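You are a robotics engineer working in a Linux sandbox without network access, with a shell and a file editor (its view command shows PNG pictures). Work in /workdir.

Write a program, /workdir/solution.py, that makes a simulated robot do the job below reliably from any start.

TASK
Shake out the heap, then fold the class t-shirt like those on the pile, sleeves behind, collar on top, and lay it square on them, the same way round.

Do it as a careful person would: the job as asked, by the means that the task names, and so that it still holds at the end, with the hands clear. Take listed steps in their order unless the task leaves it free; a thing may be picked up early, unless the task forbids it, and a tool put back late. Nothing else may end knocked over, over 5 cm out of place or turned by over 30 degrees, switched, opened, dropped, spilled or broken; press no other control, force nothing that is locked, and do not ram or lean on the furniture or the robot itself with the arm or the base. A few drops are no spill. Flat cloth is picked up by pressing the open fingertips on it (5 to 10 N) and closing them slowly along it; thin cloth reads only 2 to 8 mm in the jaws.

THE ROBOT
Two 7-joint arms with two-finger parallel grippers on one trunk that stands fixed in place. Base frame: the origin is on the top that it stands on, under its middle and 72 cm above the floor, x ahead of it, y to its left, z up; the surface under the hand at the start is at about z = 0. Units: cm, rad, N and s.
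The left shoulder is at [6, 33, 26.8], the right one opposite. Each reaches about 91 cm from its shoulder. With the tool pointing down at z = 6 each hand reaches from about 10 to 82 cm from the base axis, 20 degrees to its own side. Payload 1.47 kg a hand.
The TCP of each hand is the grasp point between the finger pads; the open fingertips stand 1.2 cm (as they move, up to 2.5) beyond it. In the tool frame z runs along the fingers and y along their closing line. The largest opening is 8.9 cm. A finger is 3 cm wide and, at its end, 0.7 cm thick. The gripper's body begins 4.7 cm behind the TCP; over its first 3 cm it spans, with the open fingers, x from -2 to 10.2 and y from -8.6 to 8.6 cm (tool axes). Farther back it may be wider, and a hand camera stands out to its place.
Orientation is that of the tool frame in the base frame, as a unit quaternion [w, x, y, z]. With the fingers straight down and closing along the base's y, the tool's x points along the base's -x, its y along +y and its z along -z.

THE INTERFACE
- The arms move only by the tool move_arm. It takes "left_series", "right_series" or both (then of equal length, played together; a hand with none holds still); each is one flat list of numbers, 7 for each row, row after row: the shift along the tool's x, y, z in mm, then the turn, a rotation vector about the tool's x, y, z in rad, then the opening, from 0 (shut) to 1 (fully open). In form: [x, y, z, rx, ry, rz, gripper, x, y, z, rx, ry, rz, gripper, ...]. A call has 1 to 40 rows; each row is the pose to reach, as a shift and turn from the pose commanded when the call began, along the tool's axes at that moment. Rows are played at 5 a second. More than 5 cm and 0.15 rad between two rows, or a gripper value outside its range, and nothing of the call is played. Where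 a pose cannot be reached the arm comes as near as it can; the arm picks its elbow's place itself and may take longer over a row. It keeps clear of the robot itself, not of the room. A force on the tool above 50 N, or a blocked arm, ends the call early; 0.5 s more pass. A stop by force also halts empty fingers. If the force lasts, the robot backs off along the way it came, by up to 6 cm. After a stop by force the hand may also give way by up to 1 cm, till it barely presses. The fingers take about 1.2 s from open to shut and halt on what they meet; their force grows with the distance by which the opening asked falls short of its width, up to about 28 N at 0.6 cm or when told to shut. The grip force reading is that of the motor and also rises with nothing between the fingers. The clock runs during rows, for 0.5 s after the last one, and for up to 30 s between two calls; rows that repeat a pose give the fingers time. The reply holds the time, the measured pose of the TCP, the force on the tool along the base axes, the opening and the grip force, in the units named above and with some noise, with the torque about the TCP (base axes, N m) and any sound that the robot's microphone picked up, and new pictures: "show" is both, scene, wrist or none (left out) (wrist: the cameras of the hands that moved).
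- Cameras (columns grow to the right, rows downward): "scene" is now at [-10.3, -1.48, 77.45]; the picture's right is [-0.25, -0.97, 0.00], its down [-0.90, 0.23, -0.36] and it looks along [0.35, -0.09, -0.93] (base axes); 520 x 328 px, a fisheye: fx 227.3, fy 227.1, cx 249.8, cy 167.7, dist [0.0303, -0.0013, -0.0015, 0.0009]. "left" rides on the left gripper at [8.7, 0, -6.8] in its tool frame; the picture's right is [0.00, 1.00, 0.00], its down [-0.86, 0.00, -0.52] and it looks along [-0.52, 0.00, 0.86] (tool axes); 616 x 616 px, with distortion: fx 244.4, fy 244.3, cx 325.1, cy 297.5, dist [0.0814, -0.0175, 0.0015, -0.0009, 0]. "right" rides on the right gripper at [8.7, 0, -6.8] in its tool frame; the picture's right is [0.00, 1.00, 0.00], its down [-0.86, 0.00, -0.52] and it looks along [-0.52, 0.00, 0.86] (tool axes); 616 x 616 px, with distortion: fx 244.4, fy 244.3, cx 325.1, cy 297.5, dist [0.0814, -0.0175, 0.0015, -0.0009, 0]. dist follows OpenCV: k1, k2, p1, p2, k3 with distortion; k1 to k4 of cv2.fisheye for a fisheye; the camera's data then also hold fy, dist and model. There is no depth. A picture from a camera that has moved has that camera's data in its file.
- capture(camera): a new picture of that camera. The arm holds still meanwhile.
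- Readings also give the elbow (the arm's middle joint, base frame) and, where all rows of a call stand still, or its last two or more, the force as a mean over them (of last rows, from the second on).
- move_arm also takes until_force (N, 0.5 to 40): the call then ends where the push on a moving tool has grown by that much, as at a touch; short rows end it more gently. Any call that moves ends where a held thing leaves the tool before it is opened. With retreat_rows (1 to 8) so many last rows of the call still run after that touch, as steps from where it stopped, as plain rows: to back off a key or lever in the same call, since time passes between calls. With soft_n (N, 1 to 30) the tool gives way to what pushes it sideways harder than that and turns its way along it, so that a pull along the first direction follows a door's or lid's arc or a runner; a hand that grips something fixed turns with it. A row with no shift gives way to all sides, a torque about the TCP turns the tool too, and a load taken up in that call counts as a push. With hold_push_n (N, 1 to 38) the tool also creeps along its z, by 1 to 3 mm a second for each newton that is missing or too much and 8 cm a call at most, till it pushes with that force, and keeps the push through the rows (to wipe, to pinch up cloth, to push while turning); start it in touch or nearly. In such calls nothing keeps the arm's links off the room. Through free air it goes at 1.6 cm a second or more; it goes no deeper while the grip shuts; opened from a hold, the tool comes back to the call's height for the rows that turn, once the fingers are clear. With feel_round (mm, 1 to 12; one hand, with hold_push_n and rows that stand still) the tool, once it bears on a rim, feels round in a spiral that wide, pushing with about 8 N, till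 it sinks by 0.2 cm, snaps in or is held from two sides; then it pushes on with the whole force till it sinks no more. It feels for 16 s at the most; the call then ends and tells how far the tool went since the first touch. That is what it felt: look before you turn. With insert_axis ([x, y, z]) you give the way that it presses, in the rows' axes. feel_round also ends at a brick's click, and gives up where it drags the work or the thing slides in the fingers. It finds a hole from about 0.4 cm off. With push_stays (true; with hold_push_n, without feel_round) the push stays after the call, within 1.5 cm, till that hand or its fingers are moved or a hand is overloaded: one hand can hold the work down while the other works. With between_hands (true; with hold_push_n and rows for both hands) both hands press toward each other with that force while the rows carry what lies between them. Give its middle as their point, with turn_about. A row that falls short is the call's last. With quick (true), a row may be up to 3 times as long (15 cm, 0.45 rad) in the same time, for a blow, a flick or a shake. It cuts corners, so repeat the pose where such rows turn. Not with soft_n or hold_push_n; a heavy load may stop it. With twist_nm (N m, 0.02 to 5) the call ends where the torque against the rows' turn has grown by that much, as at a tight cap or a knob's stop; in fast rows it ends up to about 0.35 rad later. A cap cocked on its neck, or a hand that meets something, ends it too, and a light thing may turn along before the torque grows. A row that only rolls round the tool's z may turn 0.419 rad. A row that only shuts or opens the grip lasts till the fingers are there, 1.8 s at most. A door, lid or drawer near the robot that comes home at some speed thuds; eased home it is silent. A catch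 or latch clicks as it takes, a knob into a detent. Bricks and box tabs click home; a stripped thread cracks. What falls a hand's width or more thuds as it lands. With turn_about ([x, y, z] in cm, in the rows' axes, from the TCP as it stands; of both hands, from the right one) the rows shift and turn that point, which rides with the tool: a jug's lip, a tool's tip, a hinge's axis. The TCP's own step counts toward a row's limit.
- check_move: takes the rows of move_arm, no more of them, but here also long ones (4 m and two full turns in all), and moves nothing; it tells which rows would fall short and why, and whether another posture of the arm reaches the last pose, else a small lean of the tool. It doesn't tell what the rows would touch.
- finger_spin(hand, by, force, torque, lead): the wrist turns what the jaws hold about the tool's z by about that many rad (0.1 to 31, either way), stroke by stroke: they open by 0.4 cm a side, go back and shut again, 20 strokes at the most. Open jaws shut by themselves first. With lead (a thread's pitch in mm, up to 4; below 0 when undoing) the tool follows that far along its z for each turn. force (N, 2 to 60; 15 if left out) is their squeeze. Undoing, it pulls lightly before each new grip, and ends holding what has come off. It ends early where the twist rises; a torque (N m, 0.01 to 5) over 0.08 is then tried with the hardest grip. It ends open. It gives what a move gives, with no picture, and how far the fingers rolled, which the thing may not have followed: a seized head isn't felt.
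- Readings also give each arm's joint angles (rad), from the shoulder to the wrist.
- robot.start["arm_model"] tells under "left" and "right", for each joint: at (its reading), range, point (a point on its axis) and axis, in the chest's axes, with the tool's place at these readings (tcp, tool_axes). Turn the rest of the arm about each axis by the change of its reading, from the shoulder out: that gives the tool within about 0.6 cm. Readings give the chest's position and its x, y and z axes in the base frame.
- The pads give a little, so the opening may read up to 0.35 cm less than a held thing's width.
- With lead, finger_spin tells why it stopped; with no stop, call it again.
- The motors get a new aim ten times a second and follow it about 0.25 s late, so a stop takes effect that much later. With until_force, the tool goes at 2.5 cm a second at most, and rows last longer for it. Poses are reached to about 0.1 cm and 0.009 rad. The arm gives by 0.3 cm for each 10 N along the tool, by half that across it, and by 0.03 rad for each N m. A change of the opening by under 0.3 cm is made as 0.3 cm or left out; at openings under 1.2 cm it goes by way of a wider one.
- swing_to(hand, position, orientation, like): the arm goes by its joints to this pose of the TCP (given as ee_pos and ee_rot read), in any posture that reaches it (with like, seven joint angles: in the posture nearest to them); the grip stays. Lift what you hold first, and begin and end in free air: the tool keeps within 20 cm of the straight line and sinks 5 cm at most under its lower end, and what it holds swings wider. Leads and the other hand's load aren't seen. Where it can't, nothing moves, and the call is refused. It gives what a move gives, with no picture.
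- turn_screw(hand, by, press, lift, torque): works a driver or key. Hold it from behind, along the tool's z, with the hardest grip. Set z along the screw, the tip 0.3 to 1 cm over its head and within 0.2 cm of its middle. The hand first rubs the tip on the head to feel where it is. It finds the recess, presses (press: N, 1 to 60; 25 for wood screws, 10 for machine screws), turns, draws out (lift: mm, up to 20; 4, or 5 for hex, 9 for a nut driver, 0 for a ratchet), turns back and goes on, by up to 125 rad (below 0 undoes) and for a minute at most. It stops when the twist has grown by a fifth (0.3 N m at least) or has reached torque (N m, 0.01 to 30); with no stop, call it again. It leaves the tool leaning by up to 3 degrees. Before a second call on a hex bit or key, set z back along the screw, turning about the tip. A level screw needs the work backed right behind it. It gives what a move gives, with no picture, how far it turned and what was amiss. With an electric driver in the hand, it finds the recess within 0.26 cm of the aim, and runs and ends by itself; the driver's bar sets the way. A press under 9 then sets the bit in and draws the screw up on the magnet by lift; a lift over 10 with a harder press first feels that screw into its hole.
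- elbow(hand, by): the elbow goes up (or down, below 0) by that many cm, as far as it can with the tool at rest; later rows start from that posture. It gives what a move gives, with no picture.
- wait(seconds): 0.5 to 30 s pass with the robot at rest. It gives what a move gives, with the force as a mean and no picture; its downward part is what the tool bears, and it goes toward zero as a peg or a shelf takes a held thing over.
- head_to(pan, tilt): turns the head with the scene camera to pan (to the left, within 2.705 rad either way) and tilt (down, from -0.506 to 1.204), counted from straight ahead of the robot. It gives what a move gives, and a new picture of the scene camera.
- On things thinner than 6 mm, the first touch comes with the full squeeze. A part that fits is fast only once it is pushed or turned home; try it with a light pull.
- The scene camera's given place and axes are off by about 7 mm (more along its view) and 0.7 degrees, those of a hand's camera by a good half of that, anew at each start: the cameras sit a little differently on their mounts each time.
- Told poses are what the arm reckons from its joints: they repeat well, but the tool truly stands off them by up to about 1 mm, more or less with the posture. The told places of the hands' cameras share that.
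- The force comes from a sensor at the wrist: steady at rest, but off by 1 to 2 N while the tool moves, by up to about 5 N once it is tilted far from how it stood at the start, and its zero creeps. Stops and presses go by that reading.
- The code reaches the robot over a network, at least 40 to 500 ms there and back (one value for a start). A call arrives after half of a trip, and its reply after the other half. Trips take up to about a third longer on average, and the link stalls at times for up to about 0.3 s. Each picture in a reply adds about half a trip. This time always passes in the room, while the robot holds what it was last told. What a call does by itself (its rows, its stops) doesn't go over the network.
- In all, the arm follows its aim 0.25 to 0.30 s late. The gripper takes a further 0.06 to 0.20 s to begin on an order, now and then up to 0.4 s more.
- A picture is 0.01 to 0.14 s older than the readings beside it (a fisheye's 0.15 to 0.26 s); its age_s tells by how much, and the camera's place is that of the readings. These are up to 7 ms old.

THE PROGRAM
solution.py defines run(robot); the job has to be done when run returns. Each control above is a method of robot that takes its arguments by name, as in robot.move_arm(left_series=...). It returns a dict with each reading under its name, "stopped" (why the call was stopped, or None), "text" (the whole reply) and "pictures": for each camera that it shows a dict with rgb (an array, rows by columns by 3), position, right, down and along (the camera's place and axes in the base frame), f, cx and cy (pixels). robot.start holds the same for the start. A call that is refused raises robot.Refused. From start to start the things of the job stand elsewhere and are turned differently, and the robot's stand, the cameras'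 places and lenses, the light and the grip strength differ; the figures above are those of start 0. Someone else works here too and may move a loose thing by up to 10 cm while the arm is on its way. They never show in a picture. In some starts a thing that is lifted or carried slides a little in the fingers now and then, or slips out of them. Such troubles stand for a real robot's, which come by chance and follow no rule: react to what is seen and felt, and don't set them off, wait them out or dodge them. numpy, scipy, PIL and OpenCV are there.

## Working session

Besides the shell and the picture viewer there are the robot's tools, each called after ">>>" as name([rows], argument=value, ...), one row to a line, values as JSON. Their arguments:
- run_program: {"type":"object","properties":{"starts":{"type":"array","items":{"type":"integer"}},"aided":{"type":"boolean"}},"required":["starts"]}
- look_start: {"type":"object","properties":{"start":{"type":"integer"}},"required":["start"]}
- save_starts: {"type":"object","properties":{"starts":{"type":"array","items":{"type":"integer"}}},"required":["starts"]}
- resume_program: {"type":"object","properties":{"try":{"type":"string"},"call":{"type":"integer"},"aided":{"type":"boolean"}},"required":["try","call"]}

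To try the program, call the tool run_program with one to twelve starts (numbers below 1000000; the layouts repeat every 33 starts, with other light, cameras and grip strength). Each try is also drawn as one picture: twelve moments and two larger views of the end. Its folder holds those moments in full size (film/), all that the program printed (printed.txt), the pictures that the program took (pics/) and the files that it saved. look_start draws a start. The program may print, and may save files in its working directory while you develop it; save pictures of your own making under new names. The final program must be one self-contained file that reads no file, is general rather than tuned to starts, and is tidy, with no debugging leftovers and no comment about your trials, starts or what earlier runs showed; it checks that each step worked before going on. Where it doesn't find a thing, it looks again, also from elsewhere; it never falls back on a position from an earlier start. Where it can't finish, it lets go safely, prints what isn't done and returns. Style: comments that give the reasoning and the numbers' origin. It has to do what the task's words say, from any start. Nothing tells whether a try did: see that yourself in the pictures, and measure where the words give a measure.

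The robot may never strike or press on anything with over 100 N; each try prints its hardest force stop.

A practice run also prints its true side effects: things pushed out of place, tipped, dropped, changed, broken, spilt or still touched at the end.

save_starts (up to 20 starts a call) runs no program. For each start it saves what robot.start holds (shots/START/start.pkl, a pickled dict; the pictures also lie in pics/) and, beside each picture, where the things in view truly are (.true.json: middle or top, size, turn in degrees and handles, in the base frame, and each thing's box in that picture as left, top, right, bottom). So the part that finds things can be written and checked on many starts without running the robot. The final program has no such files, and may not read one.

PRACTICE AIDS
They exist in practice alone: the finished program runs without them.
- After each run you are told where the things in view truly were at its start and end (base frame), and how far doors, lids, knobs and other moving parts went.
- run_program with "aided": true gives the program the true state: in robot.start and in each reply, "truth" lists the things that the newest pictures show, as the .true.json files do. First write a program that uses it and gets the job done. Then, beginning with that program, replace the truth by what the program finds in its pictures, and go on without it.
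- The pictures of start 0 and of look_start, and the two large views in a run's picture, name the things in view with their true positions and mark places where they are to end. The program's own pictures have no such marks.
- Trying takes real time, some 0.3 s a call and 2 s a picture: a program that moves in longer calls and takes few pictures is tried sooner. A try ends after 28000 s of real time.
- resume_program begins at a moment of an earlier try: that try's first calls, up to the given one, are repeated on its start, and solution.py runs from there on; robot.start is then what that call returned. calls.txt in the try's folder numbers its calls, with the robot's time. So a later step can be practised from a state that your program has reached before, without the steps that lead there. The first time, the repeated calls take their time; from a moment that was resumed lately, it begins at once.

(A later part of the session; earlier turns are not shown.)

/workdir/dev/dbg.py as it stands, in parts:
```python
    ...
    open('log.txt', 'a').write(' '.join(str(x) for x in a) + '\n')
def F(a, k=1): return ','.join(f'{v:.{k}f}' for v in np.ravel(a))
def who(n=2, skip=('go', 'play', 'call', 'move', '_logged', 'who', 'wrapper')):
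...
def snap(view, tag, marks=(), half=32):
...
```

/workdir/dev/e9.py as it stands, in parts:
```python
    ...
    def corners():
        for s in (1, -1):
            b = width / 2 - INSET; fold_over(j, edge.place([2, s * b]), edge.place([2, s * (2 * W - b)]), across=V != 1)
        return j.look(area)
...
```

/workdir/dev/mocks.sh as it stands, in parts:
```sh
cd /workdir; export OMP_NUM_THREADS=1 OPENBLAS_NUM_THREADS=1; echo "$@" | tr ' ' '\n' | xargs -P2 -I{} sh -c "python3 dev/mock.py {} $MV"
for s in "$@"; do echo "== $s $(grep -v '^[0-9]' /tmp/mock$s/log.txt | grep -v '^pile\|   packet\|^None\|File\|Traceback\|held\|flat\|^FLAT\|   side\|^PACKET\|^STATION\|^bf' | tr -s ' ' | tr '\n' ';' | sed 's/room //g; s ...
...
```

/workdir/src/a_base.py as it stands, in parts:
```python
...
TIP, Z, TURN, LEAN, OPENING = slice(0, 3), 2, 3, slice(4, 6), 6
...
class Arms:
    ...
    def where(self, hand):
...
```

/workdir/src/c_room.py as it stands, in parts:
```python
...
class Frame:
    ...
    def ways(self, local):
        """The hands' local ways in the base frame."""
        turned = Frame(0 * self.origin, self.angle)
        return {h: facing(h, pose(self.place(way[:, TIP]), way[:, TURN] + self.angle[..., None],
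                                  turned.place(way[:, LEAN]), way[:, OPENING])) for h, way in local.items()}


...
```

View /workdir/v/a.jpg

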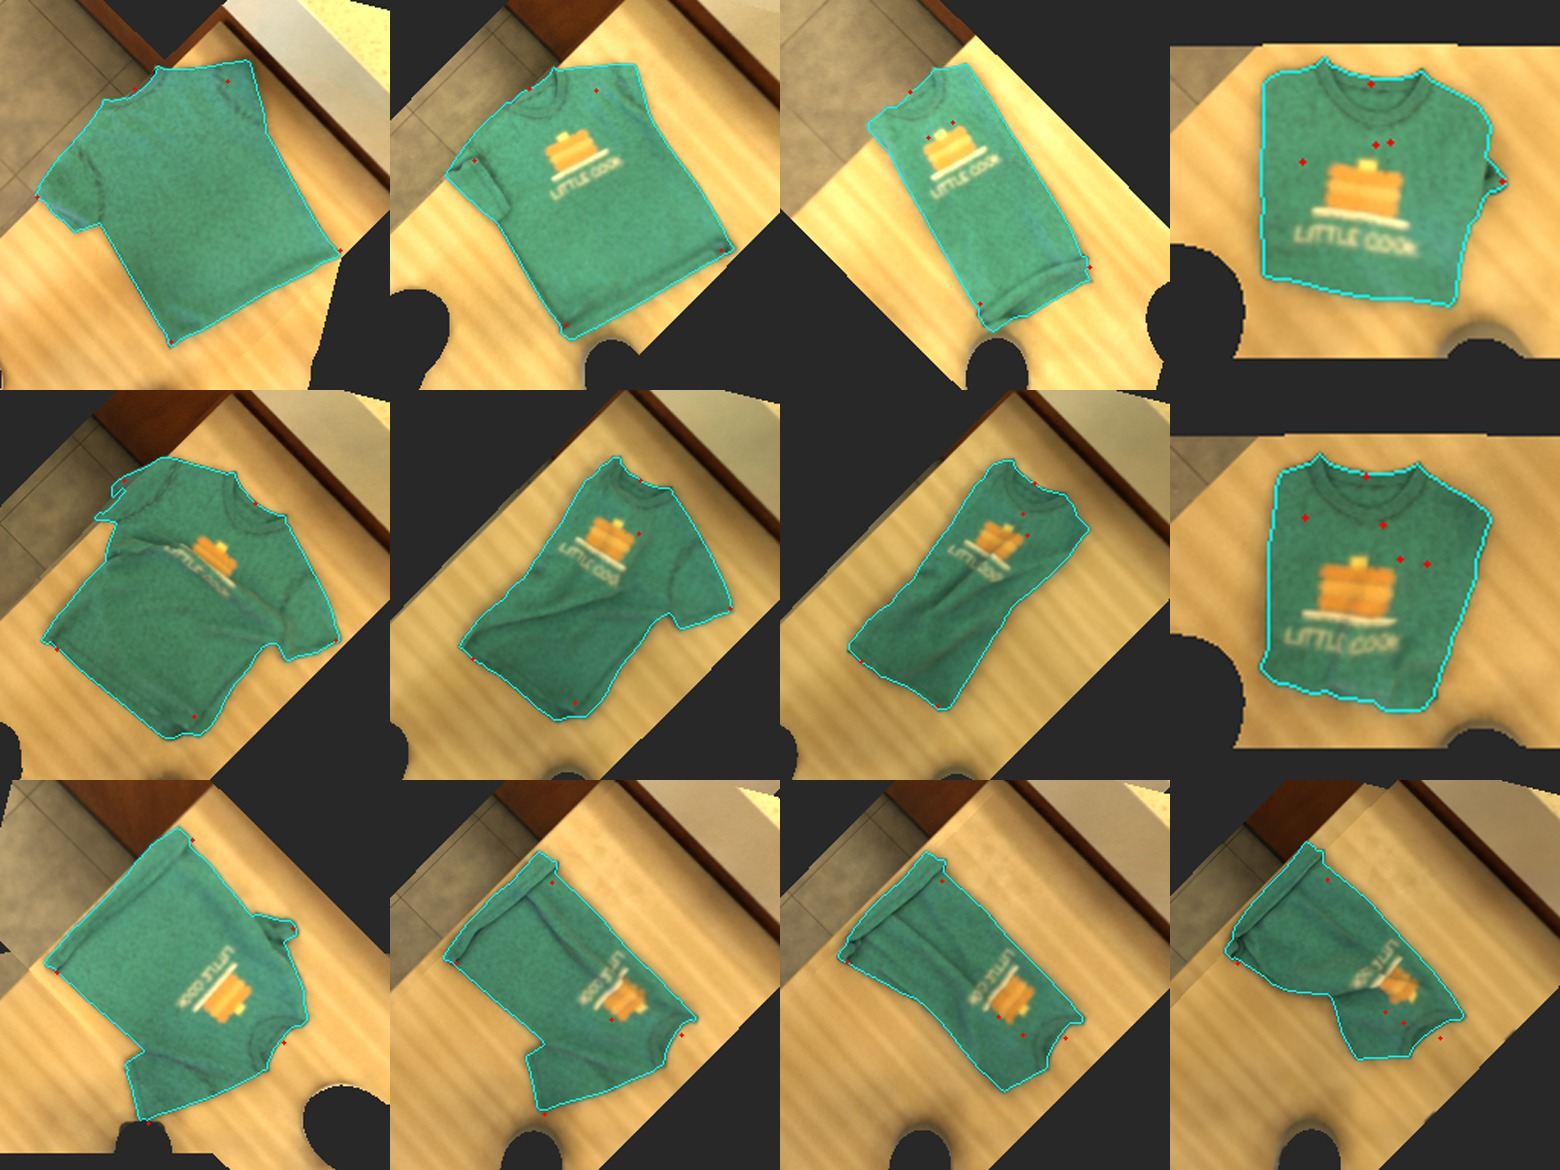

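```bash
mkdir -p /workdir/sim; cd /workdir/sim; cat > cloth.py <<'E'
# a rough cloth model of my own, for comparing ways of folding (development only)
import numpy as np, cv2
from scipy import sparse
from scipy.spatial import cKDTree
from scipy.spatial.transform import Rotation as Rot
def cross(a,b): return a[:,[1,2,0]]*b[:,[2,0,1]]-a[:,[2,0,1]]*b[:,[1,2,0]]
def dot(a,b): return np.einsum('ij,ij->i',a,b)
def mesh(nx=18,ny=13,diag=0):
    # x from the hem (0) to the collar (41), y to the left
    P={}; ys=np.linspace(-15.3,15.3,ny+1); top=np.interp(abs(ys),[0,3,6.2,15.3],[39.2,39.7,41.2,38.2])
    for j,y in enumerate(ys):
        for i in range(nx+1): P[i,j]=(top[j]*i/nx,y)
    for s,j0 in((-1,0),(1,ny)):
        for k in(1,2,3):
            for i in range(nx-6,nx+1):
                a=np.array(P[i,j0]); u=(i-nx+6)/6; e=np.array([(1-u)*23.6+u*33.8,s*((1-u)*19.8+u*23.3)]); P[i,j0+s*k]=tuple(a+(e-a)*k/3)
    idx={k:n for n,k in enumerate(P)}; T=[]
    for (i,j) in P:
        q=[(i,j),(i+1,j),(i+1,j+1),(i,j+1)]
        if all(c in idx for c in q):
            a,b,c,d=(idx[c] for c in q); T+=[(a,b,c),(a,c,d)] if (diag or (i+j)%2) else [(a,b,d),(b,c,d)]
    return np.array(list(P.values())),np.array(T),[idx[0,0],idx[0,ny],idx[nx,-3],idx[nx,ny+3]]
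class Cloth:
    def __init__(s,Lb=1.2,k=2e5,shear=.3,mu=.5,mus=.5,drag=4.,h=.25,dt=.002,**kw):
        s.U,s.T,s.corners=mesh(**kw); n=s.n=len(s.U); s.X=np.c_[s.U,np.full(n,.1)]; s.V=0*s.X; s.dt=dt; s.mu=mu; s.mus=mus; s.drag=drag; s.h=h; s.t=0
        E={}
        for t in s.T:
            for a in range(3): E.setdefault(tuple(sorted((t[a],t[(a+1)%3]))),[]).append(t[(a+2)%3])
        s.E=np.array(list(E)); d=s.U[s.E[:,1]]-s.U[s.E[:,0]]; s.L=np.linalg.norm(d,axis=1); m=len(s.E)
        s.D=sparse.csr_matrix((np.r_[-np.ones(m),np.ones(m)],(np.r_[:m,:m],s.E.T.ravel())),(m,n))
        c2=lambda a,b:a[...,0]*b[...,1]-a[...,1]*b[...,0]
        area=abs(c2(s.U[s.T[:,1]]-s.U[s.T[:,0]],s.U[s.T[:,2]]-s.U[s.T[:,0]]))/2; a0=area.sum()/n
        w=k*np.where(np.abs(d).min(1)/s.L>.5,shear,1); s.DW=(s.D.T@sparse.diags(w)).tocsr()*dt*dt
        Q=np.zeros((n,n)); cot=lambda a,b:a@b/abs(c2(a,b))
        for (i,j),o in E.items():
            if len(o)<2: continue
            x0,x1,x2,x3=s.U[[i,j,*o]]; c01,c02,c03,c04=cot(x1-x0,x2-x0),cot(x1-x0,x3-x0),cot(x0-x1,x2-x1),cot(x0-x1,x3-x1)
            K=np.array([c03+c04,c01+c02,-c01-c03,-c02-c04]); A=(abs(c2(x1-x0,x2-x0))+abs(c2(x1-x0,x3-x0)))/2
            Q[np.ix_([i,j,*o],[i,j,*o])]+=np.outer(K,K)/A
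        s.A0=np.eye(n)+(s.DW@s.D).toarray()+dt*dt*Q*981*Lb**3/a0
        s.pins={}; s.factor(); s.far=np.linalg.norm(s.U[:,None]-s.U[s.T].mean(1),axis=-1)>2.4
        for t,v in enumerate(s.T): s.far[v,t]=False
        s.side=np.zeros(s.far.shape,'i1'); s.k=0; s.floor=lambda X:.1; s.hand={}; s.kp=20.; s.F=0*s.X; s.films=[]
    def factor(s):
        s.B=np.vstack([p[0] for p in s.pins.values()]) if s.pins else np.zeros((0,s.n)); s.Ai=np.linalg.inv(s.A0+20.*s.B.T@s.B).astype('f4')
    def bary(s,P,t):
        a,b,c=(s.X[s.T[t,i]] for i in range(3)); e1,e2,r=b-a,c-a,P-a; N=cross(e1,e2); n2=dot(N,N)+1e-9
        v=dot(cross(r,e2),N)/n2; w=dot(cross(e1,r),N)/n2; N/=np.sqrt(n2)[:,None]; return np.c_[1-v-w,v,w],N,dot(r,N)
    def pairs(s):
        m=cKDTree(s.X).sparse_distance_matrix(cKDTree(s.X[s.T].mean(1)),2.5,output_type='ndarray'); v,t=m['i'],m['j']; o=s.far[v,t]; v,t=v[o],t[o]
        b,N,d=s.bary(s.X[v],t); o=(b.min(1)>-.15)&(abs(d)<1.); v,t,b,N,d=v[o],t[o],b[o],N[o],d[o]
        side=np.where((s.side[v,t]!=0)&(abs(d)<.4),s.side[v,t],np.sign(d)); s.side[:]=0; s.side[v,t]=side; m=len(v)
        b=np.clip(b,0,1); b/=b.sum(1,keepdims=True)
        s.C=sparse.csr_matrix((np.c_[np.ones(m),-b].ravel(),np.c_[v,s.T[t]].ravel(),np.arange(m+1)*4),(m,s.n)); s.N=N*side[:,None]
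        s.CT=s.C.T.tocsr(); s.w=1/(1+(b*b).sum(1))/np.maximum(1,np.bincount(v,minlength=s.n)[v])
    def step(s):
        if s.k%4==0: s.pairs()
        s.k+=1; dt=s.dt; X0=s.X; Y=X0+dt*s.V*(1-s.drag*dt); Y[:,2]-=981*dt*dt
        rhs=Y+20.*s.B.T@np.vstack([s.hand[h][0]+s.local(h,p)@s.hand[h][1].T for h,p in s.pins.items()]) if s.pins else Y
        d=s.D@Y; d*=(s.L/np.sqrt(dot(d,d)))[:,None]
        X=Y+s.Ai@(rhs+s.DW@d-s.A0m(Y)).astype('f4')
        if len(s.N):
            for _ in range(2):
                r=s.C@X; pen=np.clip(s.h-dot(r,s.N),0,.02); u=r-s.C@X0; u-=dot(u,s.N)[:,None]*s.N
                f=np.minimum(1,s.mus*pen/(np.sqrt(dot(u,u))+1e-9)); X=X+s.CT@((pen[:,None]*s.N-f[:,None]*u)*s.w[:,None])
                s.ground(X,X0)
        else: s.ground(X,X0)
        s.V=(X-X0)/dt; s.V-=.05*(s.D.T@(s.D@s.V))/6; s.X=X; s.t+=dt
    def A0m(s,Y):
        if not hasattr(s,'As'): s.As=sparse.csr_matrix(s.A0)
        return s.As@Y+(20.*s.B.T@(s.B@Y) if s.pins else 0)
    def ground(s,X,X0):
        pen=np.maximum(s.floor(X0)-X[:,2],0); u=(X-X0)[:,:2]; X[:,2]+=pen; X[:,:2]-=u*np.minimum(1,s.mu*pen/(np.sqrt(dot(u,u))+1e-9))[:,None]
    def local(s,h,p): return p[1]+(p[2]-p[1])*s.closed
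    def wait(s,T):
        for _ in range(int(T/s.dt)): s.step()
    def under(s,xy,layers):
        A=s.X[s.T][...,:2]; M=np.stack([A[:,1]-A[:,0],A[:,2]-A[:,0]],-1); ok=abs(np.linalg.det(M))>.3; M[~ok]=np.eye(2)
        b=np.linalg.solve(M,(xy-A[:,0])[...,None])[...,0]; b=np.c_[1-b.sum(1),b]; rows=[]
        for t in np.flatnonzero(ok&(b.min(1)>=-1e-6)): r=np.zeros(s.n); r[s.T[t]]=b[t]; rows.append(r)
        return sorted(rows,key=lambda r:-r@s.X[:,2])[:layers]
    @staticmethod
    def frame(q):
        return np.array(q[:3],float),(Rot.from_rotvec([q[5],-q[4],0])*Rot.from_rotvec([0,0,q[3]])).as_matrix()
    def pinch(s,poses,span,layers=9):
        # q = x,y,z,turn,leanx,leany ; the fingers are 3 wide along turn and close across it
        s.q={h:np.array(q[:6],float) for h,q in poses.items()}
        for h,q in s.q.items():
            p,R=s.hand[h]=s.frame(q); B,a,b=[],[],[]; R0=s.frame([*q[:4],0,0])[1]
            for x in(-1.2,0,1.2):
                for y in(-1,1):
                    for off in (span/2+.2,span/2-.4):
                        rows=s.under((p+R0@[x,y*off,0])[:2],layers)
                        if rows: break
                    for k,r in enumerate(rows): B.append(r); a.append((r@s.X-p)@R); b.append(np.array([x,y*(.2+.2*(len(rows)-1-k)),.1+span/2+.2-off])@R0.T@R)
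                rows=s.under((p+R0@[x,0,0])[:2],layers)
                for k,r in enumerate(rows): B.append(r); a.append((r@s.X-p)@R); b.append(np.array([x,0,span/2*.9-.2*k])@R0.T@R)
            s.pins[h]=(np.array(B),np.array(a),np.array(b))
        s.factor()
        for u in np.linspace(0,1,int(.7/s.dt)): s.closed=u; s.step()
    def move(s,ways,speed=15):
        for rows in zip(*ways.values()):
            a=dict(s.q); b={h:np.array(r[:6],float) for h,r in zip(ways,rows)}; n=max(int(max(max(np.linalg.norm((b[h]-a[h])[:3])/speed,np.linalg.norm((b[h]-a[h])[3:])/1.5) for h in b)/s.dt),1)
            for i in range(1,n+1):
                if i%5==1 or n<5: F0=dict(s.hand); j=min(i+4,n); F1={h:s.frame(a[h]+(b[h]-a[h])*j/n) for h in b}; i0=i-1
                u=(i-i0)/max(j-i0,1) if n>=5 else 1
                for h in b: s.hand[h]=tuple(x+(y-x)*u for x,y in zip(F0[h],F1[h]))
                s.step()
            s.q.update(b)
    def release(s,T=.6): s.pins={}; s.factor(); s.wait(T)
    def draw(s,tag='',half=26,H=260,view=None,mid=None):
        X=s.X if view is None else s.X@np.array(view).T; mid=(X.min(0)+X.max(0))/2 if mid is None else mid; S=2*H/(2*half); im=np.full((2*H,2*H,3),(110,170,210),'u1'); Z=np.full(im.shape[:2],-1e9)
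        px=np.c_[H-(X[:,1]-mid[1])*S,H-(X[:,0]-mid[0])*S]; N=cross(X[s.T[:,1]]-X[s.T[:,0]],X[s.T[:,2]]-X[s.T[:,0]]); N/=np.linalg.norm(N,axis=1)[:,None]
        for t,n in zip(s.T,N):
            p=px[t]; lo=np.clip(p.min(0).astype(int),0,2*H-1); hi=np.clip(p.max(0).astype(int)+2,1,2*H); M=np.array([p[1]-p[0],p[2]-p[0]]).T
            if abs(np.linalg.det(M))<1: continue
            g=np.stack(np.meshgrid(np.arange(lo[0],hi[0]),np.arange(lo[1],hi[1])),-1); b=(g-p[0])@np.linalg.inv(M).T; z=X[t[0],2]+b@(X[t[1:],2]-X[t[0],2]); z0=Z[lo[1]:hi[1],lo[0]:hi[0]]
            m=(b.min(-1)>=0)&(b.sum(-1)<=1)&(z>z0); z0[m]=z[m]; l=.35+.65*max(0,np.sign(n[2])*n@[.45,.45,.77]); im[lo[1]:hi[1],lo[0]:hi[0]][m]=np.array((130,190,70) if n[2]>0 else (190,110,90))*l
        for c in s.corners: cv2.circle(im,tuple(px[c].astype(int).tolist()),4,(0,0,255),-1)
        im=cv2.resize(im,(H,H),interpolation=cv2.INTER_AREA); cv2.putText(im,tag,(2,12),0,.42,(0,0,0),1); return im
    def points(s):
        b=np.array([(i,j,6-i-j) for i in range(7) for j in range(7-i)])/6; return np.einsum('kc,tcd->tkd',b,s.X[s.T]).reshape(-1,3)
E
cat > ops.py <<'E'
import os; os.environ['OMP_NUM_THREADS']=os.environ['OPENBLAS_NUM_THREADS']='1'
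from cloth import *
import pickle,time,copy
def F(a,k=1): return ','.join(f'{v:.{k}f}' for v in np.ravel(a))
def edges(P,st): return np.transpose([(r.min(),r.max()) if len(r) else (np.nan,)*2 for r in (P[abs(P[:,0]-x)<.6,1] for x in st)])
def tuck(start,inward,high,beyond=0.,slope=1.):
    inward=np.array(inward,float); hs=high*np.array([0,.25,.5,.75,1,.8,.6,.4,.25,.12,0]); sh=np.clip(np.arange(-4,7)/6,0,1)
    xy=start+np.outer(slope*hs-beyond*sh,inward); z=np.maximum(hs+.3*sh,np.r_[.1,[.9]*10])
    return np.c_[xy,z,np.full(11,np.arctan2(inward[1],inward[0])+np.pi/2),np.outer(.3*np.minimum(1.5*sh,1),inward)]
def play(c,ways,span,layers=9,speed=(15,10),snap=None):
    c.pinch({h:w[0] for h,w in ways.items()},span,layers); c.move({h:w[1:5] for h,w in ways.items()},speed[0]); c.wait(.5)
    if snap: snap()
    c.move({h:w[5:] for h,w in ways.items()},speed[1]); c.wait(.2); c.release()
def side(c,s,at_hem,at_collar,span=3.5,**k):
    P=c.points()[:,:2]*[1,s]; back,top=np.percentile(P[:,0],[1,100]); col=np.mean(edges(P,top-np.array([1.5,2.2,2.9])))
    lines=np.array([np.mean(edges(P,back+np.array([3,5,7]))[0])+at_hem,col+at_collar]); ends=edges(P[:,::-1],lines+[0,span/2])
    play(c,{0:tuck(np.array([ends[0,0]+2,s*lines[0]]),(0,-s),15),1:tuck(np.array([ends[1,1]-1.7,s*lines[1]]),(0,-s),15)},span,**k)
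def strip(c,W=18,taper=.6,**k):
    side(c,1,15.3+W/2+.1,W/2-taper/2-.8,**k); side(c,-1,W+1,W/2-taper/2+.3,**k)
def widths(c,st=None):
    P=c.points(); a,b=P[:,0].min(),P[:,0].max(); r,l=edges(P,a+(b-a)*np.array([.08,.28,.48,.66,.82])); y=(r+l).mean()/2
    return f'L{b-a:.1f} w {F(l-r)} max {np.ptp(P[:,1]):.1f} top {P[:,2].max():.1f} hem {F(c.X[c.corners[:2],1]-y)}'
def half(c,inset=2.2,span=5,length=23.3,high=18.5,slope=1.,**k):
    P=c.points(); fold=P[:,0].max()-length; r,l=edges(P,fold+np.array([-1,0,1])).mean(1)
    play(c,{i:tuck(np.array([fold,b]),(1,0),high,1.,slope) for i,b in enumerate((l-inset,r+inset))},span,**k)
def hang(c,inset=2.2,span=5,depth=2.5,snap=None,hold=2.,high=21):
    P=c.points(); x=edges(P[:,[1,0]],np.mean(P[:,1])+np.array([-5,0,5]))[0].mean()+depth; r,l=edges(P,x+np.array([-1,0,1])).mean(1); ys=(l-inset,r+inset)
    c.pinch({i:(x,y,.1,np.pi/2,0,0) for i,y in enumerate(ys)},span); c.move({i:[(x,y,high+2,np.pi/2,0,0)] for i,y in enumerate(ys)}); c.wait(hold)
    if snap: snap()
    c.move({i:[(x,y,high-1,np.pi/2,0,0),(x-high+1,y,1.5,np.pi/2,.35,0)] for i,y in enumerate(ys)},10); c.release()
def sheet(ims,N=6,f='/workdir/v/a.jpg'):
    ims=ims+[ims[0]*0]*(-len(ims)%N); cv2.imwrite(f,np.vstack([np.hstack(ims[i:i+N]) for i in range(0,len(ims),N)]),[1,90])
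FRONT=[[0,0,1],[0,1,0],[-1,0,0]]; SIDE=[[0,0,1],[-1,0,0],[0,-1,0]]
def pmap(f,args):
    from multiprocessing import Pool
    with Pool(2) as p: return p.map(f,args,1)
E
cat > t1.py <<'E'
from ops import *
def f(Lb):
    t=time.time(); c=Cloth(Lb=Lb); ims=[]; c.wait(.1); strip(c,19); ims.append(c.draw(f'{Lb}')); o=[Lb,widths(c)]
    half(c,snap=lambda:ims.append(c.draw(view=FRONT,half=16))); ims.append(c.draw(half=16)); o+=['|',widths(c)]
    hang(c,snap=lambda:ims.extend([c.draw(view=FRONT,half=16),c.draw(view=SIDE,half=16)])); ims.append(c.draw(half=16)); print(*o,'|',widths(c),round(c.t),round(time.time()-t)); return ims
sheet(sum(pmap(f,[.8,1.2,1.7,2.2]),[]))
E
timeout 550 python3 t1.py
```

```text
1.2 L41.4 w 18.9,20.2,20.8,20.1,21.6 max 24.4 top 2.5 hem -3.1,10.2 | L23.5 w 20.5,21.2,21.9,22.9,23.0 max 23.6 top 4.1 hem -6.2,5.6 | L23.0 w 16.1,21.3,22.0,21.9,22.5 max 22.8 top 4.0 hem -8.1,5.5 25 18
2.2 L41.4 w 18.9,20.6,20.3,19.4,21.1 max 22.8 top 2.4 hem -3.3,10.0 | L23.9 w 21.0,21.1,22.9,23.4,24.8 max 25.2 top 2.9 hem -5.5,6.6 | L23.6 w 20.3,22.5,24.4,27.4,25.7 max 28.8 top 3.7 hem -6.6,14.6 25 15
0.8 L41.0 w 20.6,21.1,20.8,20.9,21.3 max 23.0 top 2.9 hem -5.4,11.1 | L22.4 w 23.7,24.3,24.3,25.9,23.0 max 26.7 top 4.0 hem -7.8,12.6 | L22.8 w 23.6,24.6,25.4,23.6,23.6 max 27.7 top 3.6 hem -6.6,13.0 25 17
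1.7 L41.4 w 18.7,20.1,20.0,19.2,21.2 max 22.7 top 2.4 hem -3.3,10.0 | L23.5 w 21.0,20.7,21.7,23.4,22.7 max 23.9 top 2.9 hem -8.0,7.9 | L22.5 w 20.2,21.6,22.7,24.4,25.2 max 25.7 top 2.6 hem -8.3,4.5 25 20
```

View /workdir/v/a.jpg

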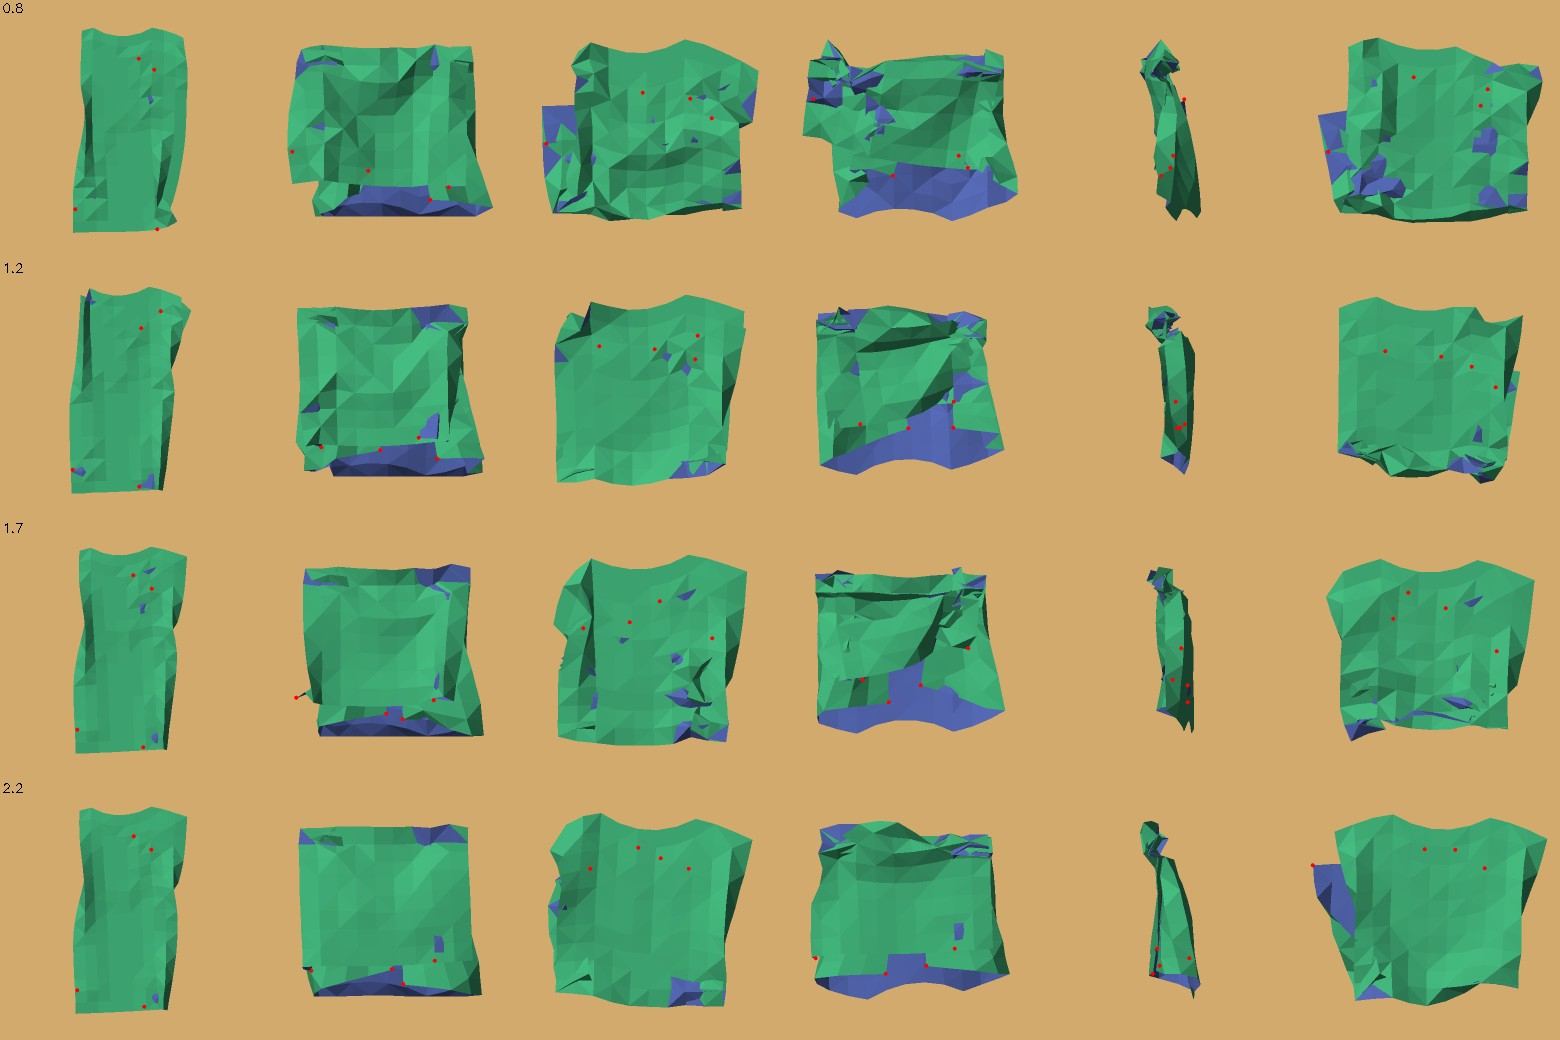

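```bash
cd /workdir/sim; cat >> ops.py <<'E'
def ideal(c,W,off=0.,taper=0.):
    x,y=c.U.T; hw=W/2-taper*(x/41-.5)/2; z=np.full(c.n,1.); y=y-off
    for s,zz in((1,.55),(-1,.1)):
        m=s*y>hw; z=np.where(m,zz,z); y=np.where(m,2*s*hw-y,y)
    c.X=np.c_[x,y,z]; d=c.drag; c.drag=60; c.wait(.3); c.drag=d; c.wait(.4)
def soft(c,poses,span,layers=9):
    # only the line that ends at the ridge's top is held, every layer at its own height
    c.q={h:np.array(q[:6],float) for h,q in poses.items()}; c.closed=0
    for h,q in c.q.items():
        p,R=c.hand[h]=c.frame(q); B,a,b=[],[],[]
        for x in(-1.2,0,1.2):
            rows=c.under((p+R@[x,0,0])[:2],layers)
            for k,r in enumerate(rows): B.append(r); a.append((r@c.X-p)@R); b.append([x,0,span/2-.4*k])
        c.pins[h]=(np.array(B),np.array(a),np.array(b))
    c.factor()
    for u in np.linspace(0,1,int(.4/c.dt)): c.closed=u; c.step()
def W5(c):
    P=c.points(); a,b=P[:,0].min(),P[:,0].max(); r,l=edges(P,a+(b-a)*np.array([.08,.28,.48,.66,.82])); return np.r_[l-r,np.ptp(P[:,1]),b-a,P[:,2].max()]
E
cat > t2.py <<'E'
from ops import *
Cloth.pinch=soft
def f(a):
    W,inset,seed=a; r=np.random.default_rng(seed); c=Cloth(Lb=(1.4,1.8,2.2)[seed%3],h=.35,ny=(13,14,12)[seed%3],diag=seed%2); ideal(c,W,r.uniform(-.5,.5)); o=[W5(c)]
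    half(c,inset=inset,span=3); o.append(W5(c)); ims=[c.draw(f'{a}',half=16,H=195)]; hang(c,inset=inset,span=3,depth=1.5); o.append(W5(c)); return np.array(o),ims+[c.draw(half=16,H=195)]
A=[(W,i,s) for W in(16.5,18.5) for i in(2.2,3.5,4.8) for s in range(4)]; R=pmap(f,A)
for k in range(0,len(A),4): m=np.mean([r[0] for r in R[k:k+4]],0); print(A[k][:2],*[F(x)+' |' for x in m],F([r[0][2,5] for r in R[k:k+4]]))
sheet(sum([r[1] for r in R],[]),8)
E
time timeout 550 python3 t2.py
```

```text
(16.5, 2.2) 16.3,16.2,16.2,16.2,16.2,16.5,41.1,1.1 | 16.5,16.6,17.1,16.9,16.5,17.5,24.7,2.7 | 16.4,16.9,17.5,17.5,18.1,19.1,24.2,3.2 | 21.0,19.1,17.9,18.6
(16.5, 3.5) 16.3,16.2,16.2,16.2,16.2,16.5,41.1,1.1 | 16.6,16.8,17.1,17.1,16.4,17.4,24.1,2.5 | 16.5,16.8,17.2,17.7,16.7,18.1,23.9,2.6 | 18.0,19.1,17.1,18.2
(16.5, 4.8) 16.3,16.2,16.2,16.2,16.2,16.5,41.1,1.1 | 16.6,16.7,16.9,16.5,16.5,17.3,24.6,2.4 | 16.3,16.7,17.1,17.1,16.3,18.3,24.3,2.9 | 18.1,20.3,15.8,18.8
(18.5, 2.2) 17.7,17.6,17.6,17.6,17.7,18.0,41.1,1.8 | 18.6,18.5,18.9,19.0,18.9,19.7,24.5,2.6 | 18.7,19.2,19.7,20.3,20.8,21.5,24.1,2.8 | 19.1,21.0,24.3,21.7
(18.5, 3.5) 17.7,17.6,17.6,17.6,17.7,18.0,41.1,1.8 | 18.0,18.3,18.7,18.9,18.9,19.2,24.1,3.5 | 17.6,18.3,18.9,20.2,20.3,21.1,24.3,3.4 | 20.7,19.5,25.1,19.1
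(18.5, 4.8) 17.7,17.6,17.6,17.6,17.7,18.0,41.1,1.8 | 18.4,18.6,18.9,19.1,18.9,19.4,24.2,2.9 | 18.2,18.9,19.7,19.4,20.1,21.5,24.2,3.4 | 22.0,18.8,24.9,20.4
real	2m30.081s
user	4m43.149s
sys	0m0.313s
```

View /workdir/v/a.jpg

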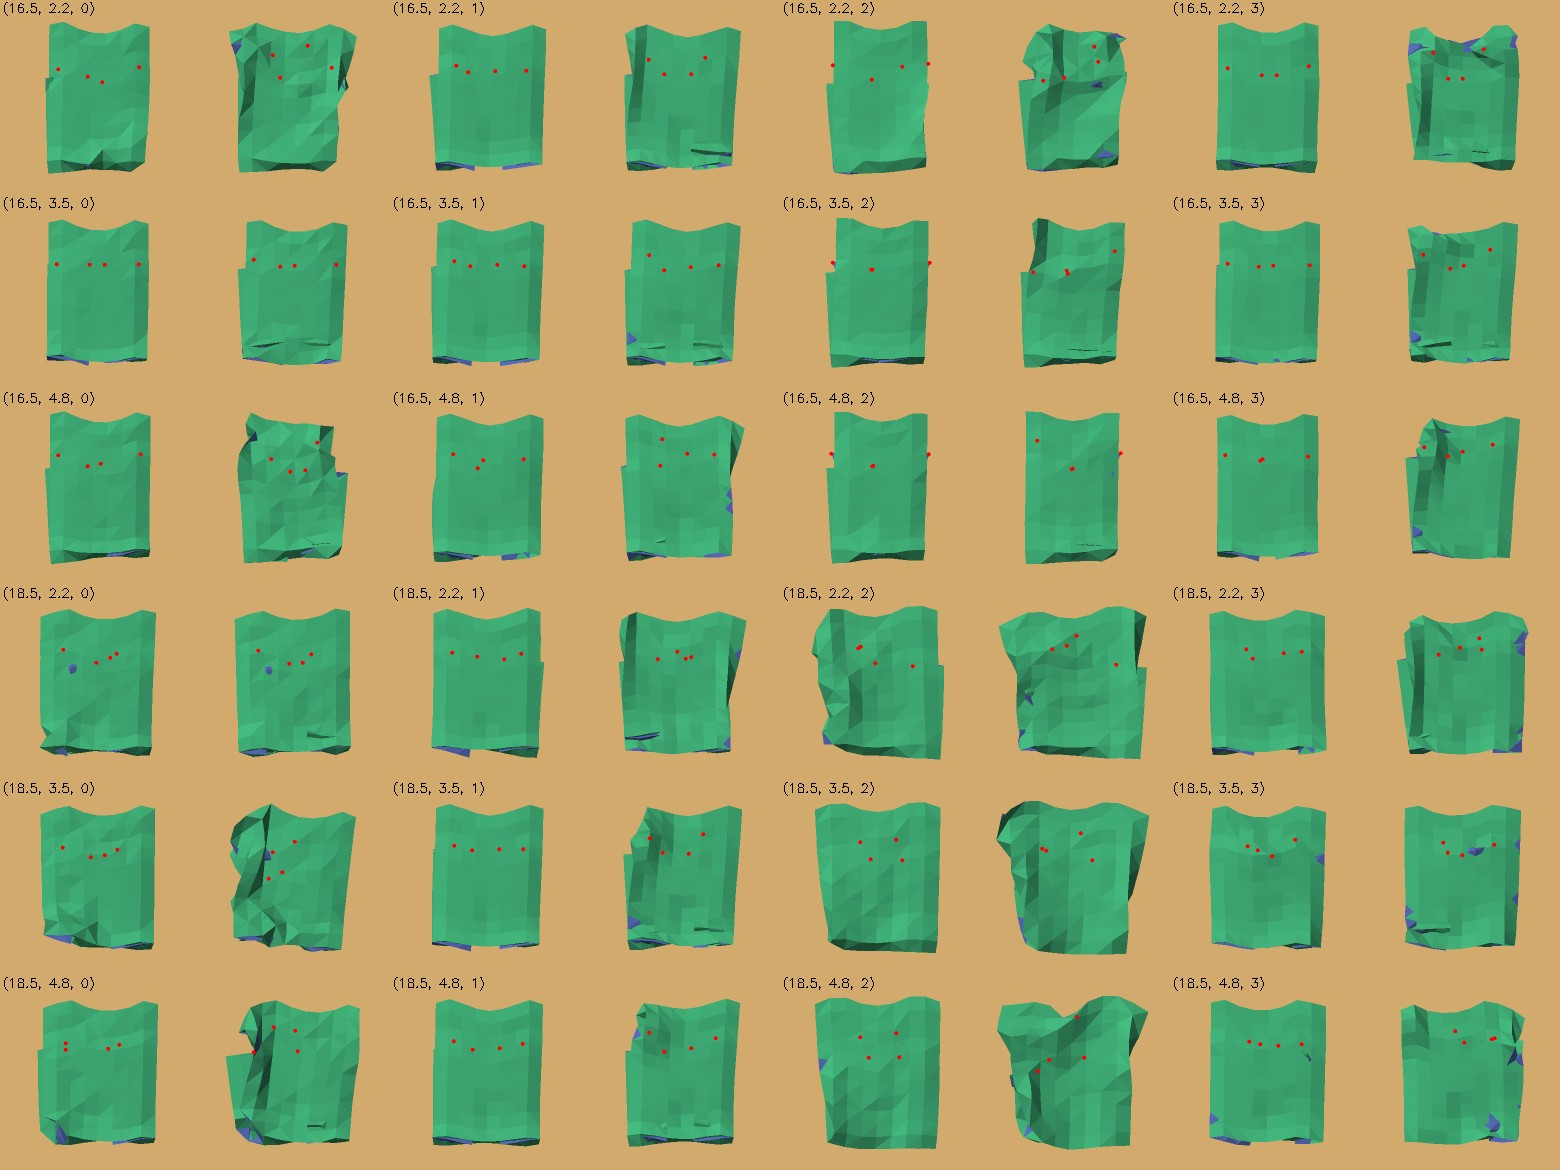

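```bash
cd /workdir; ls runs | grep -v '^01[2-7]\|^00\|^022\|^018' | tr '\n' ' '; cat dev/x1.py | cut -c1-220; for r in $(ls -d runs/019* runs/02[01]* | tail -4); do echo == $r; grep -v '^[0-9]' $r/log.txt | sed 's/ corners .*//' | cut -c1-170; done
```

```text
010_start1 010_start12 010_start13 010_start15 010_start3 010_start34 010_start35 010_start4 010_start5 010_start6 010_start8 010_start9 011_start1 011_start10 011_start12 011_start15 011_start3 011_start4 011_start5 011_start6 011_start8 011_start9 019_start29 019_start30 019_start31 019_start32 020_start34 021_start34 
def tuck(start, inward, high, pitch, over, land=.9):
    """pinch at start; rise inward; come back"""
    t = np.r_[0, .25, .5, .75, 1, .8, .6, .4, .25, .12, 0]
    back = high * t - over * np.r_[0, 0, 0, 0, 0, .1, .2, .4, .6, .8, 1]
    z = np.maximum(high * t, np.r_[ON_CLOTH, [land] * 10]) + np.r_[[0] * 8, .2, .4, 0]
    lean = pitch * np.r_[0, 0, 0, 0, 0, .3, .6, .9, 1, 1, 1]
    return pose(at_height(np.add(start, np.outer(back, inward)), z), heading(inward) + np.pi / 2, np.outer(lean, inward))
def both(j, frame, ws, span, inward, tag=''):
    options = [frame.ways({h: changed(w, turn=w[:, TURN] + t) for h, w, t in zip(hs, ws, ts)}) for hs in (HANDS, HANDS[::-1]) for ts in IN_OR_OUT]
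    n = len(options[0]['left']); k, ways, room = j.choose(options, [3 * sum(along(o[h][0, TURN]) @ (o[OTHER[h]] - o[h])[0, :2] > 0 for h in HANDS) * (span == 4) for o in options], from_pinch(n), enough=1.5)
    LOG('   ' + tag, k, F(room), *[f'{h} lean {F(np.linalg.norm(w[[0, -1], LEAN], axis=1), 2)}' for h, w in ways.items()])
    j.pinch(at_row(ways, 0), span, None); LOG('   held', F([j.width(h) for h in ways], 2))
    return ways
def do(j, ways, span, top=5):
    j.move(at_row(ways, slice(1, top)), step=3); j.move(at_row(ways, slice(top, None)), step=2); j.let_go(*ways, span=span)
def onehand(j, pk, length, width):
    pile = j.room.pile; h = 'right'; P = pile.frame
    start = pk.ways({h: pose([(1.5, 0, ON_CLOTH), (1.5, 0, 33)], np.pi / 2)})[h]
    t = np.linspace(1, 0, 9); lay = P.ways({h: pose(np.c_[-10.4 + 22.5 * np.r_[1, t], 0 * np.r_[1, t], np.r_[33, 7.3 + 22 * t]], np.pi / 2, np.c_[.3 * np.r_[0, 1 - t], 0 * np.r_[0, t]])})[h]
    j.pinch({h: start[0]}, 4.0); LOG('   held', j.width(h))
    j.move({h: start[1]}, step=2.5, show='both')
    way = j.rows_through({h: j.route(h, j.where(h), lay[0], 33, 33, 19., np.pi / 2 * np.sign(roll(h, j.where(h))))})[h]
    n = len(way) // 2; LOG('   way', F(j.margins({h: way}).min()), F(way[::3, :4]))
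    j.move({h: way[1:n]}, step=3); j.straighten(h); j.move({h: way[n:]}, step=3); j.straighten(h); j.call('head_to', pan=-2.3, tilt=1.2)
    j.move({h: lay[1:]}, step=2); j.let_go(h, span=4.0); end_view(j)
    j.travel({h: facing(h, pose([at_height(P.origin, 11)], P.angle, opening=7))[0]}, 13); j.move({h: j.where(h) - pose(5 * UP)}, until_force=2.5)
    j.play({h: [j.where(h)] * 4}, hold_push_n=3); j.go({h: j.where(h) + pose(at_height(2.5 * along(P.angle), 0), .2)}, step=.6, hold_push_n=3); j.let_go(h, span=7); end_view(j)
@guarded
def run(robot):
    j = restore(robot, '010_start34')
    view = j.look(j.last_seen); frame, length, width = squared(view.points, j.find_hem(view.points)[0], .08, .5)
    for s in (1, -1):
        loc = frame.local(view.points); r, l = edges(loc, [3, 5, 7]); c = np.mean(edges(loc, loc[:, 0].max() - np.array([1.5, 2.2, 2.9])))
        bs = [8.5, c + 7.4] if s > 0 else [np.mean(l) - 17.8, c - 8.5]
        top = edges(loc[:, ::-1], [bs[1] + s * 1.7])[1][0]; LOG('   pinch', F(bs), F([c, top]))
        ws = [tuck((a, b), np.array([0., -s]), 15, .3, .4 if s > 0 else 0) for a, b in zip((2.0, top - 1.7), bs)]
        do(j, both(j, frame, ws, 3.5, None, 'side'), 3.5)
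        view = j.look(frame.place(patch(0, length, 16)), level=.8); local_truth(j, frame, 'side ' + F(edges(frame.local(view.points), [2, 10, 20, 30, 36]).T))
    frame, length, width = squared(view.points, frame); fold = length - 23.2
    r, l = np.mean(edges(frame.local(view.points), fold + np.array([-1., 0, 1])), 1); LOG('   strip', F([length, width, r, l]))
    ws = [tuck((fold, b), np.array([1., 0]), fold + .5, .3, 1.5) for b in (l - 1.8, r + 1.8)]
    do(j, both(j, frame, ws, 4.0, None, 'half'), 4)
    view = j.look(frame.place(patch(fold, length, 10)), level=1.5); pk, length, width = squared(view.points, frame)
    local_truth(j, pk, 'packet ' + F([length, width]) + ' w ' + F(np.diff(edges(pk.local(view.points), [2, 6, 10, 14, 18]), axis=0))); keep(j)
    onehand(j, pk, length, width)
== runs/019_start31
pile -21.1,-13.9 -45.0 21.2,17.7,5.2
== runs/019_start32
pile -22.3,-9.0 -33.7 21.6,17.8,5.6
== runs/020_start34
   truth look own [[27.5, -32.1, 1.3], [5.2, -11.6, 0.1], [28.7, 14.9, 0.1], [50.2, -7.4, 0.1]] neck [44.1, 7.0, 0.2] open 0.88 top 2.0
   pinch 8.5,7.8 0.4,39.5
   side 4 1.5 right lean 0.02,0.30 left lean 0.00,0.30
   held 0.40,0.36
   truth look own [[26.6, -31.4, 1.2], [10.8, -18.5, 1.0], [40.0, -1.2, 0.1], [49.4, -6.7, 0.1]] neck [42.6, 8.3, 0.2] open 0.69 top 2.4
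   T side -13.7,10.6,-14.1,10.3,-14.0,9.7,-16.7,9.5,-17.2,9.6 1.3,-15.0,1.2 | -0.6,5.4,1.0 | 32.2,-3.3,0.1 | 34.9,-13.8,0.1 | 40.8,1.5,0.2 top 2.4
   pinch -7.3,-7.3 1.2,39.3
   side 6 1.4 right lean 0.08,0.30 left lean 0.00,0.30
   held 0.40,0.40
   truth look own [[16.6, -22.4, 0.1], [11.6, -19.3, 0.8], [40.1, -2.5, 0.1], [35.2, 3.4, 0.5]] neck [43.7, 7.3, 0.2] open 0.49 top 2.7
   T side -8.0,8.8,-7.9,8.9,-7.8,8.7,-8.2,8.4,-8.4,8.4 0.7,-1.5,0.1 | -0.7,4.2,0.8 | 31.3,-4.3,0.1 | 32.1,3.4,0.5 | 40.8,0.1,0.2 top 2.7
   strip 42.8,16.6,-8.2,8.3
   half 5 1.3 right lean 0.23,0.40 left lean 0.18,0.24
   held 0.60,0.68
Traceback (most recent call last):
  File "solution.py", line 1549, in run
    try: f(robot)
         ~^^^^^^^
  File "solution.py", line 1613, in run
    do(j, both(j, frame, ws, 4.0, None, 'half'), 4)
    ~~^^^^^^^^^^^^^^^^^^^^^^^^^^^^^^^^^^^^^^^^^^^^^
  File "solution.py", line 1586, in do
    j.move(at_row(ways, slice(1, top)), step=3); j.move(at_row(ways, slice(top, None)), step=2); j.let_go(*ways, span=span)
                                                 ~~~~~~^^^^^^^^^^^^^^^^^^^^^^^^^^^^^^^^^^^^^^^^
  File "solution.py", line 630, in move
    raise Setback(self.now["stopped"] or "a hand fell short of where it was sent")
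<run_path>.Setback: stopped in row 16 (right hand): the arm was blocked (arm near the robot's body); the commanded pose is now the measured one

== runs/021_start34
   truth look own [[27.5, -32.1, 1.3], [5.2, -11.6, 0.1], [28.7, 14.9, 0.1], [50.2, -7.4, 0.1]] neck [44.1, 7.0, 0.2] open 0.88 top 2.0
   pinch 8.5,7.8 0.4,39.5
   side 4 1.5 right lean 0.02,0.30 left lean 0.00,0.30
   held 0.40,0.36
   truth look own [[26.7, -31.5, 1.2], [10.8, -18.6, 1.0], [39.6, -1.5, 0.1], [49.5, -6.7, 0.1]] neck [42.5, 8.2, 0.2] open 0.7 top 2.3
   T side -13.8,10.6,-14.1,10.1,-14.1,9.7,-16.7,9.5,-17.2,9.6 1.3,-15.1,1.2 | -0.7,5.3,1.0 | 31.7,-3.2,0.1 | 34.9,-13.9,0.1 | 40.6,1.5,0.2 top 2.3
   pinch -7.3,-7.6 0.9,39.1
   side 6 1.4 right lean 0.08,0.30 left lean 0.00,0.30
   held 0.40,0.36
   truth look own [[16.9, -22.4, 0.1], [12.5, -20.3, 1.0], [39.7, -2.5, 0.1], [36.7, 1.6, 0.5]] neck [43.6, 6.9, 0.2] open 0.49 top 3.5
   T side -8.5,8.4,-8.2,8.2,-8.1,8.3,-8.4,8.1,-8.9,8.0 0.9,-1.7,0.1 | -0.7,2.9,1.0 | 31.0,-4.0,0.1 | 31.9,1.0,0.5 | 40.5,-0.1,0.2 top 3.5
   strip 42.3,16.4,-8.1,8.4
   half 1 1.3 left lean 0.01,0.30 right lean 0.00,0.30
   held 0.48,0.68
   truth look own [[40.2, -2.2, 1.7], [34.4, 5.2, 0.8], [39.3, -1.2, 0.6], [34.8, 3.9, 2.3]] neck [41.8, 4.9, 0.2] open 0.29 top 4.0
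   T packet 22.3,19.4 w 16.8,17.9,18.9,20.0,19.5 15.7,-4.1,1.7 | 16.7,5.2,0.8 | 15.7,-2.8,0.6 | 16.0,4.0,2.3 | 21.8,-0.1,0.2 top 4.0
   held 0.52
   way 1.4 27.0,-9.1,32.6,2.3,21.4,-15.5,33.0,2.3,15.0,-16.3,33.0,2.6,2.4,-14.3,33.0,3.3,-8.6,-20.8,33.0,4.0,-12.5,-28.5,33.0,4.2,-12.5,-28.5,33.0,3.3,-12.5,-28.5,33.0,2.
   truth end own [[-29.5, -25.4, 8.0], [-19.6, -18.5, 7.1], [-24.9, -24.6, 6.3], [-21.3, -18.6, 8.1]] neck [-22.6, -23.9, 6.4] open 0.24 top 11.0
END
   truth end own [[-27.7, -27.1, 8.0], [-18.8, -18.8, 7.3], [-23.9, -24.7, 6.3], [-20.1, -19.4, 7.7]] neck [-21.8, -24.2, 6.4] open 0.25 top 10.9
END
```

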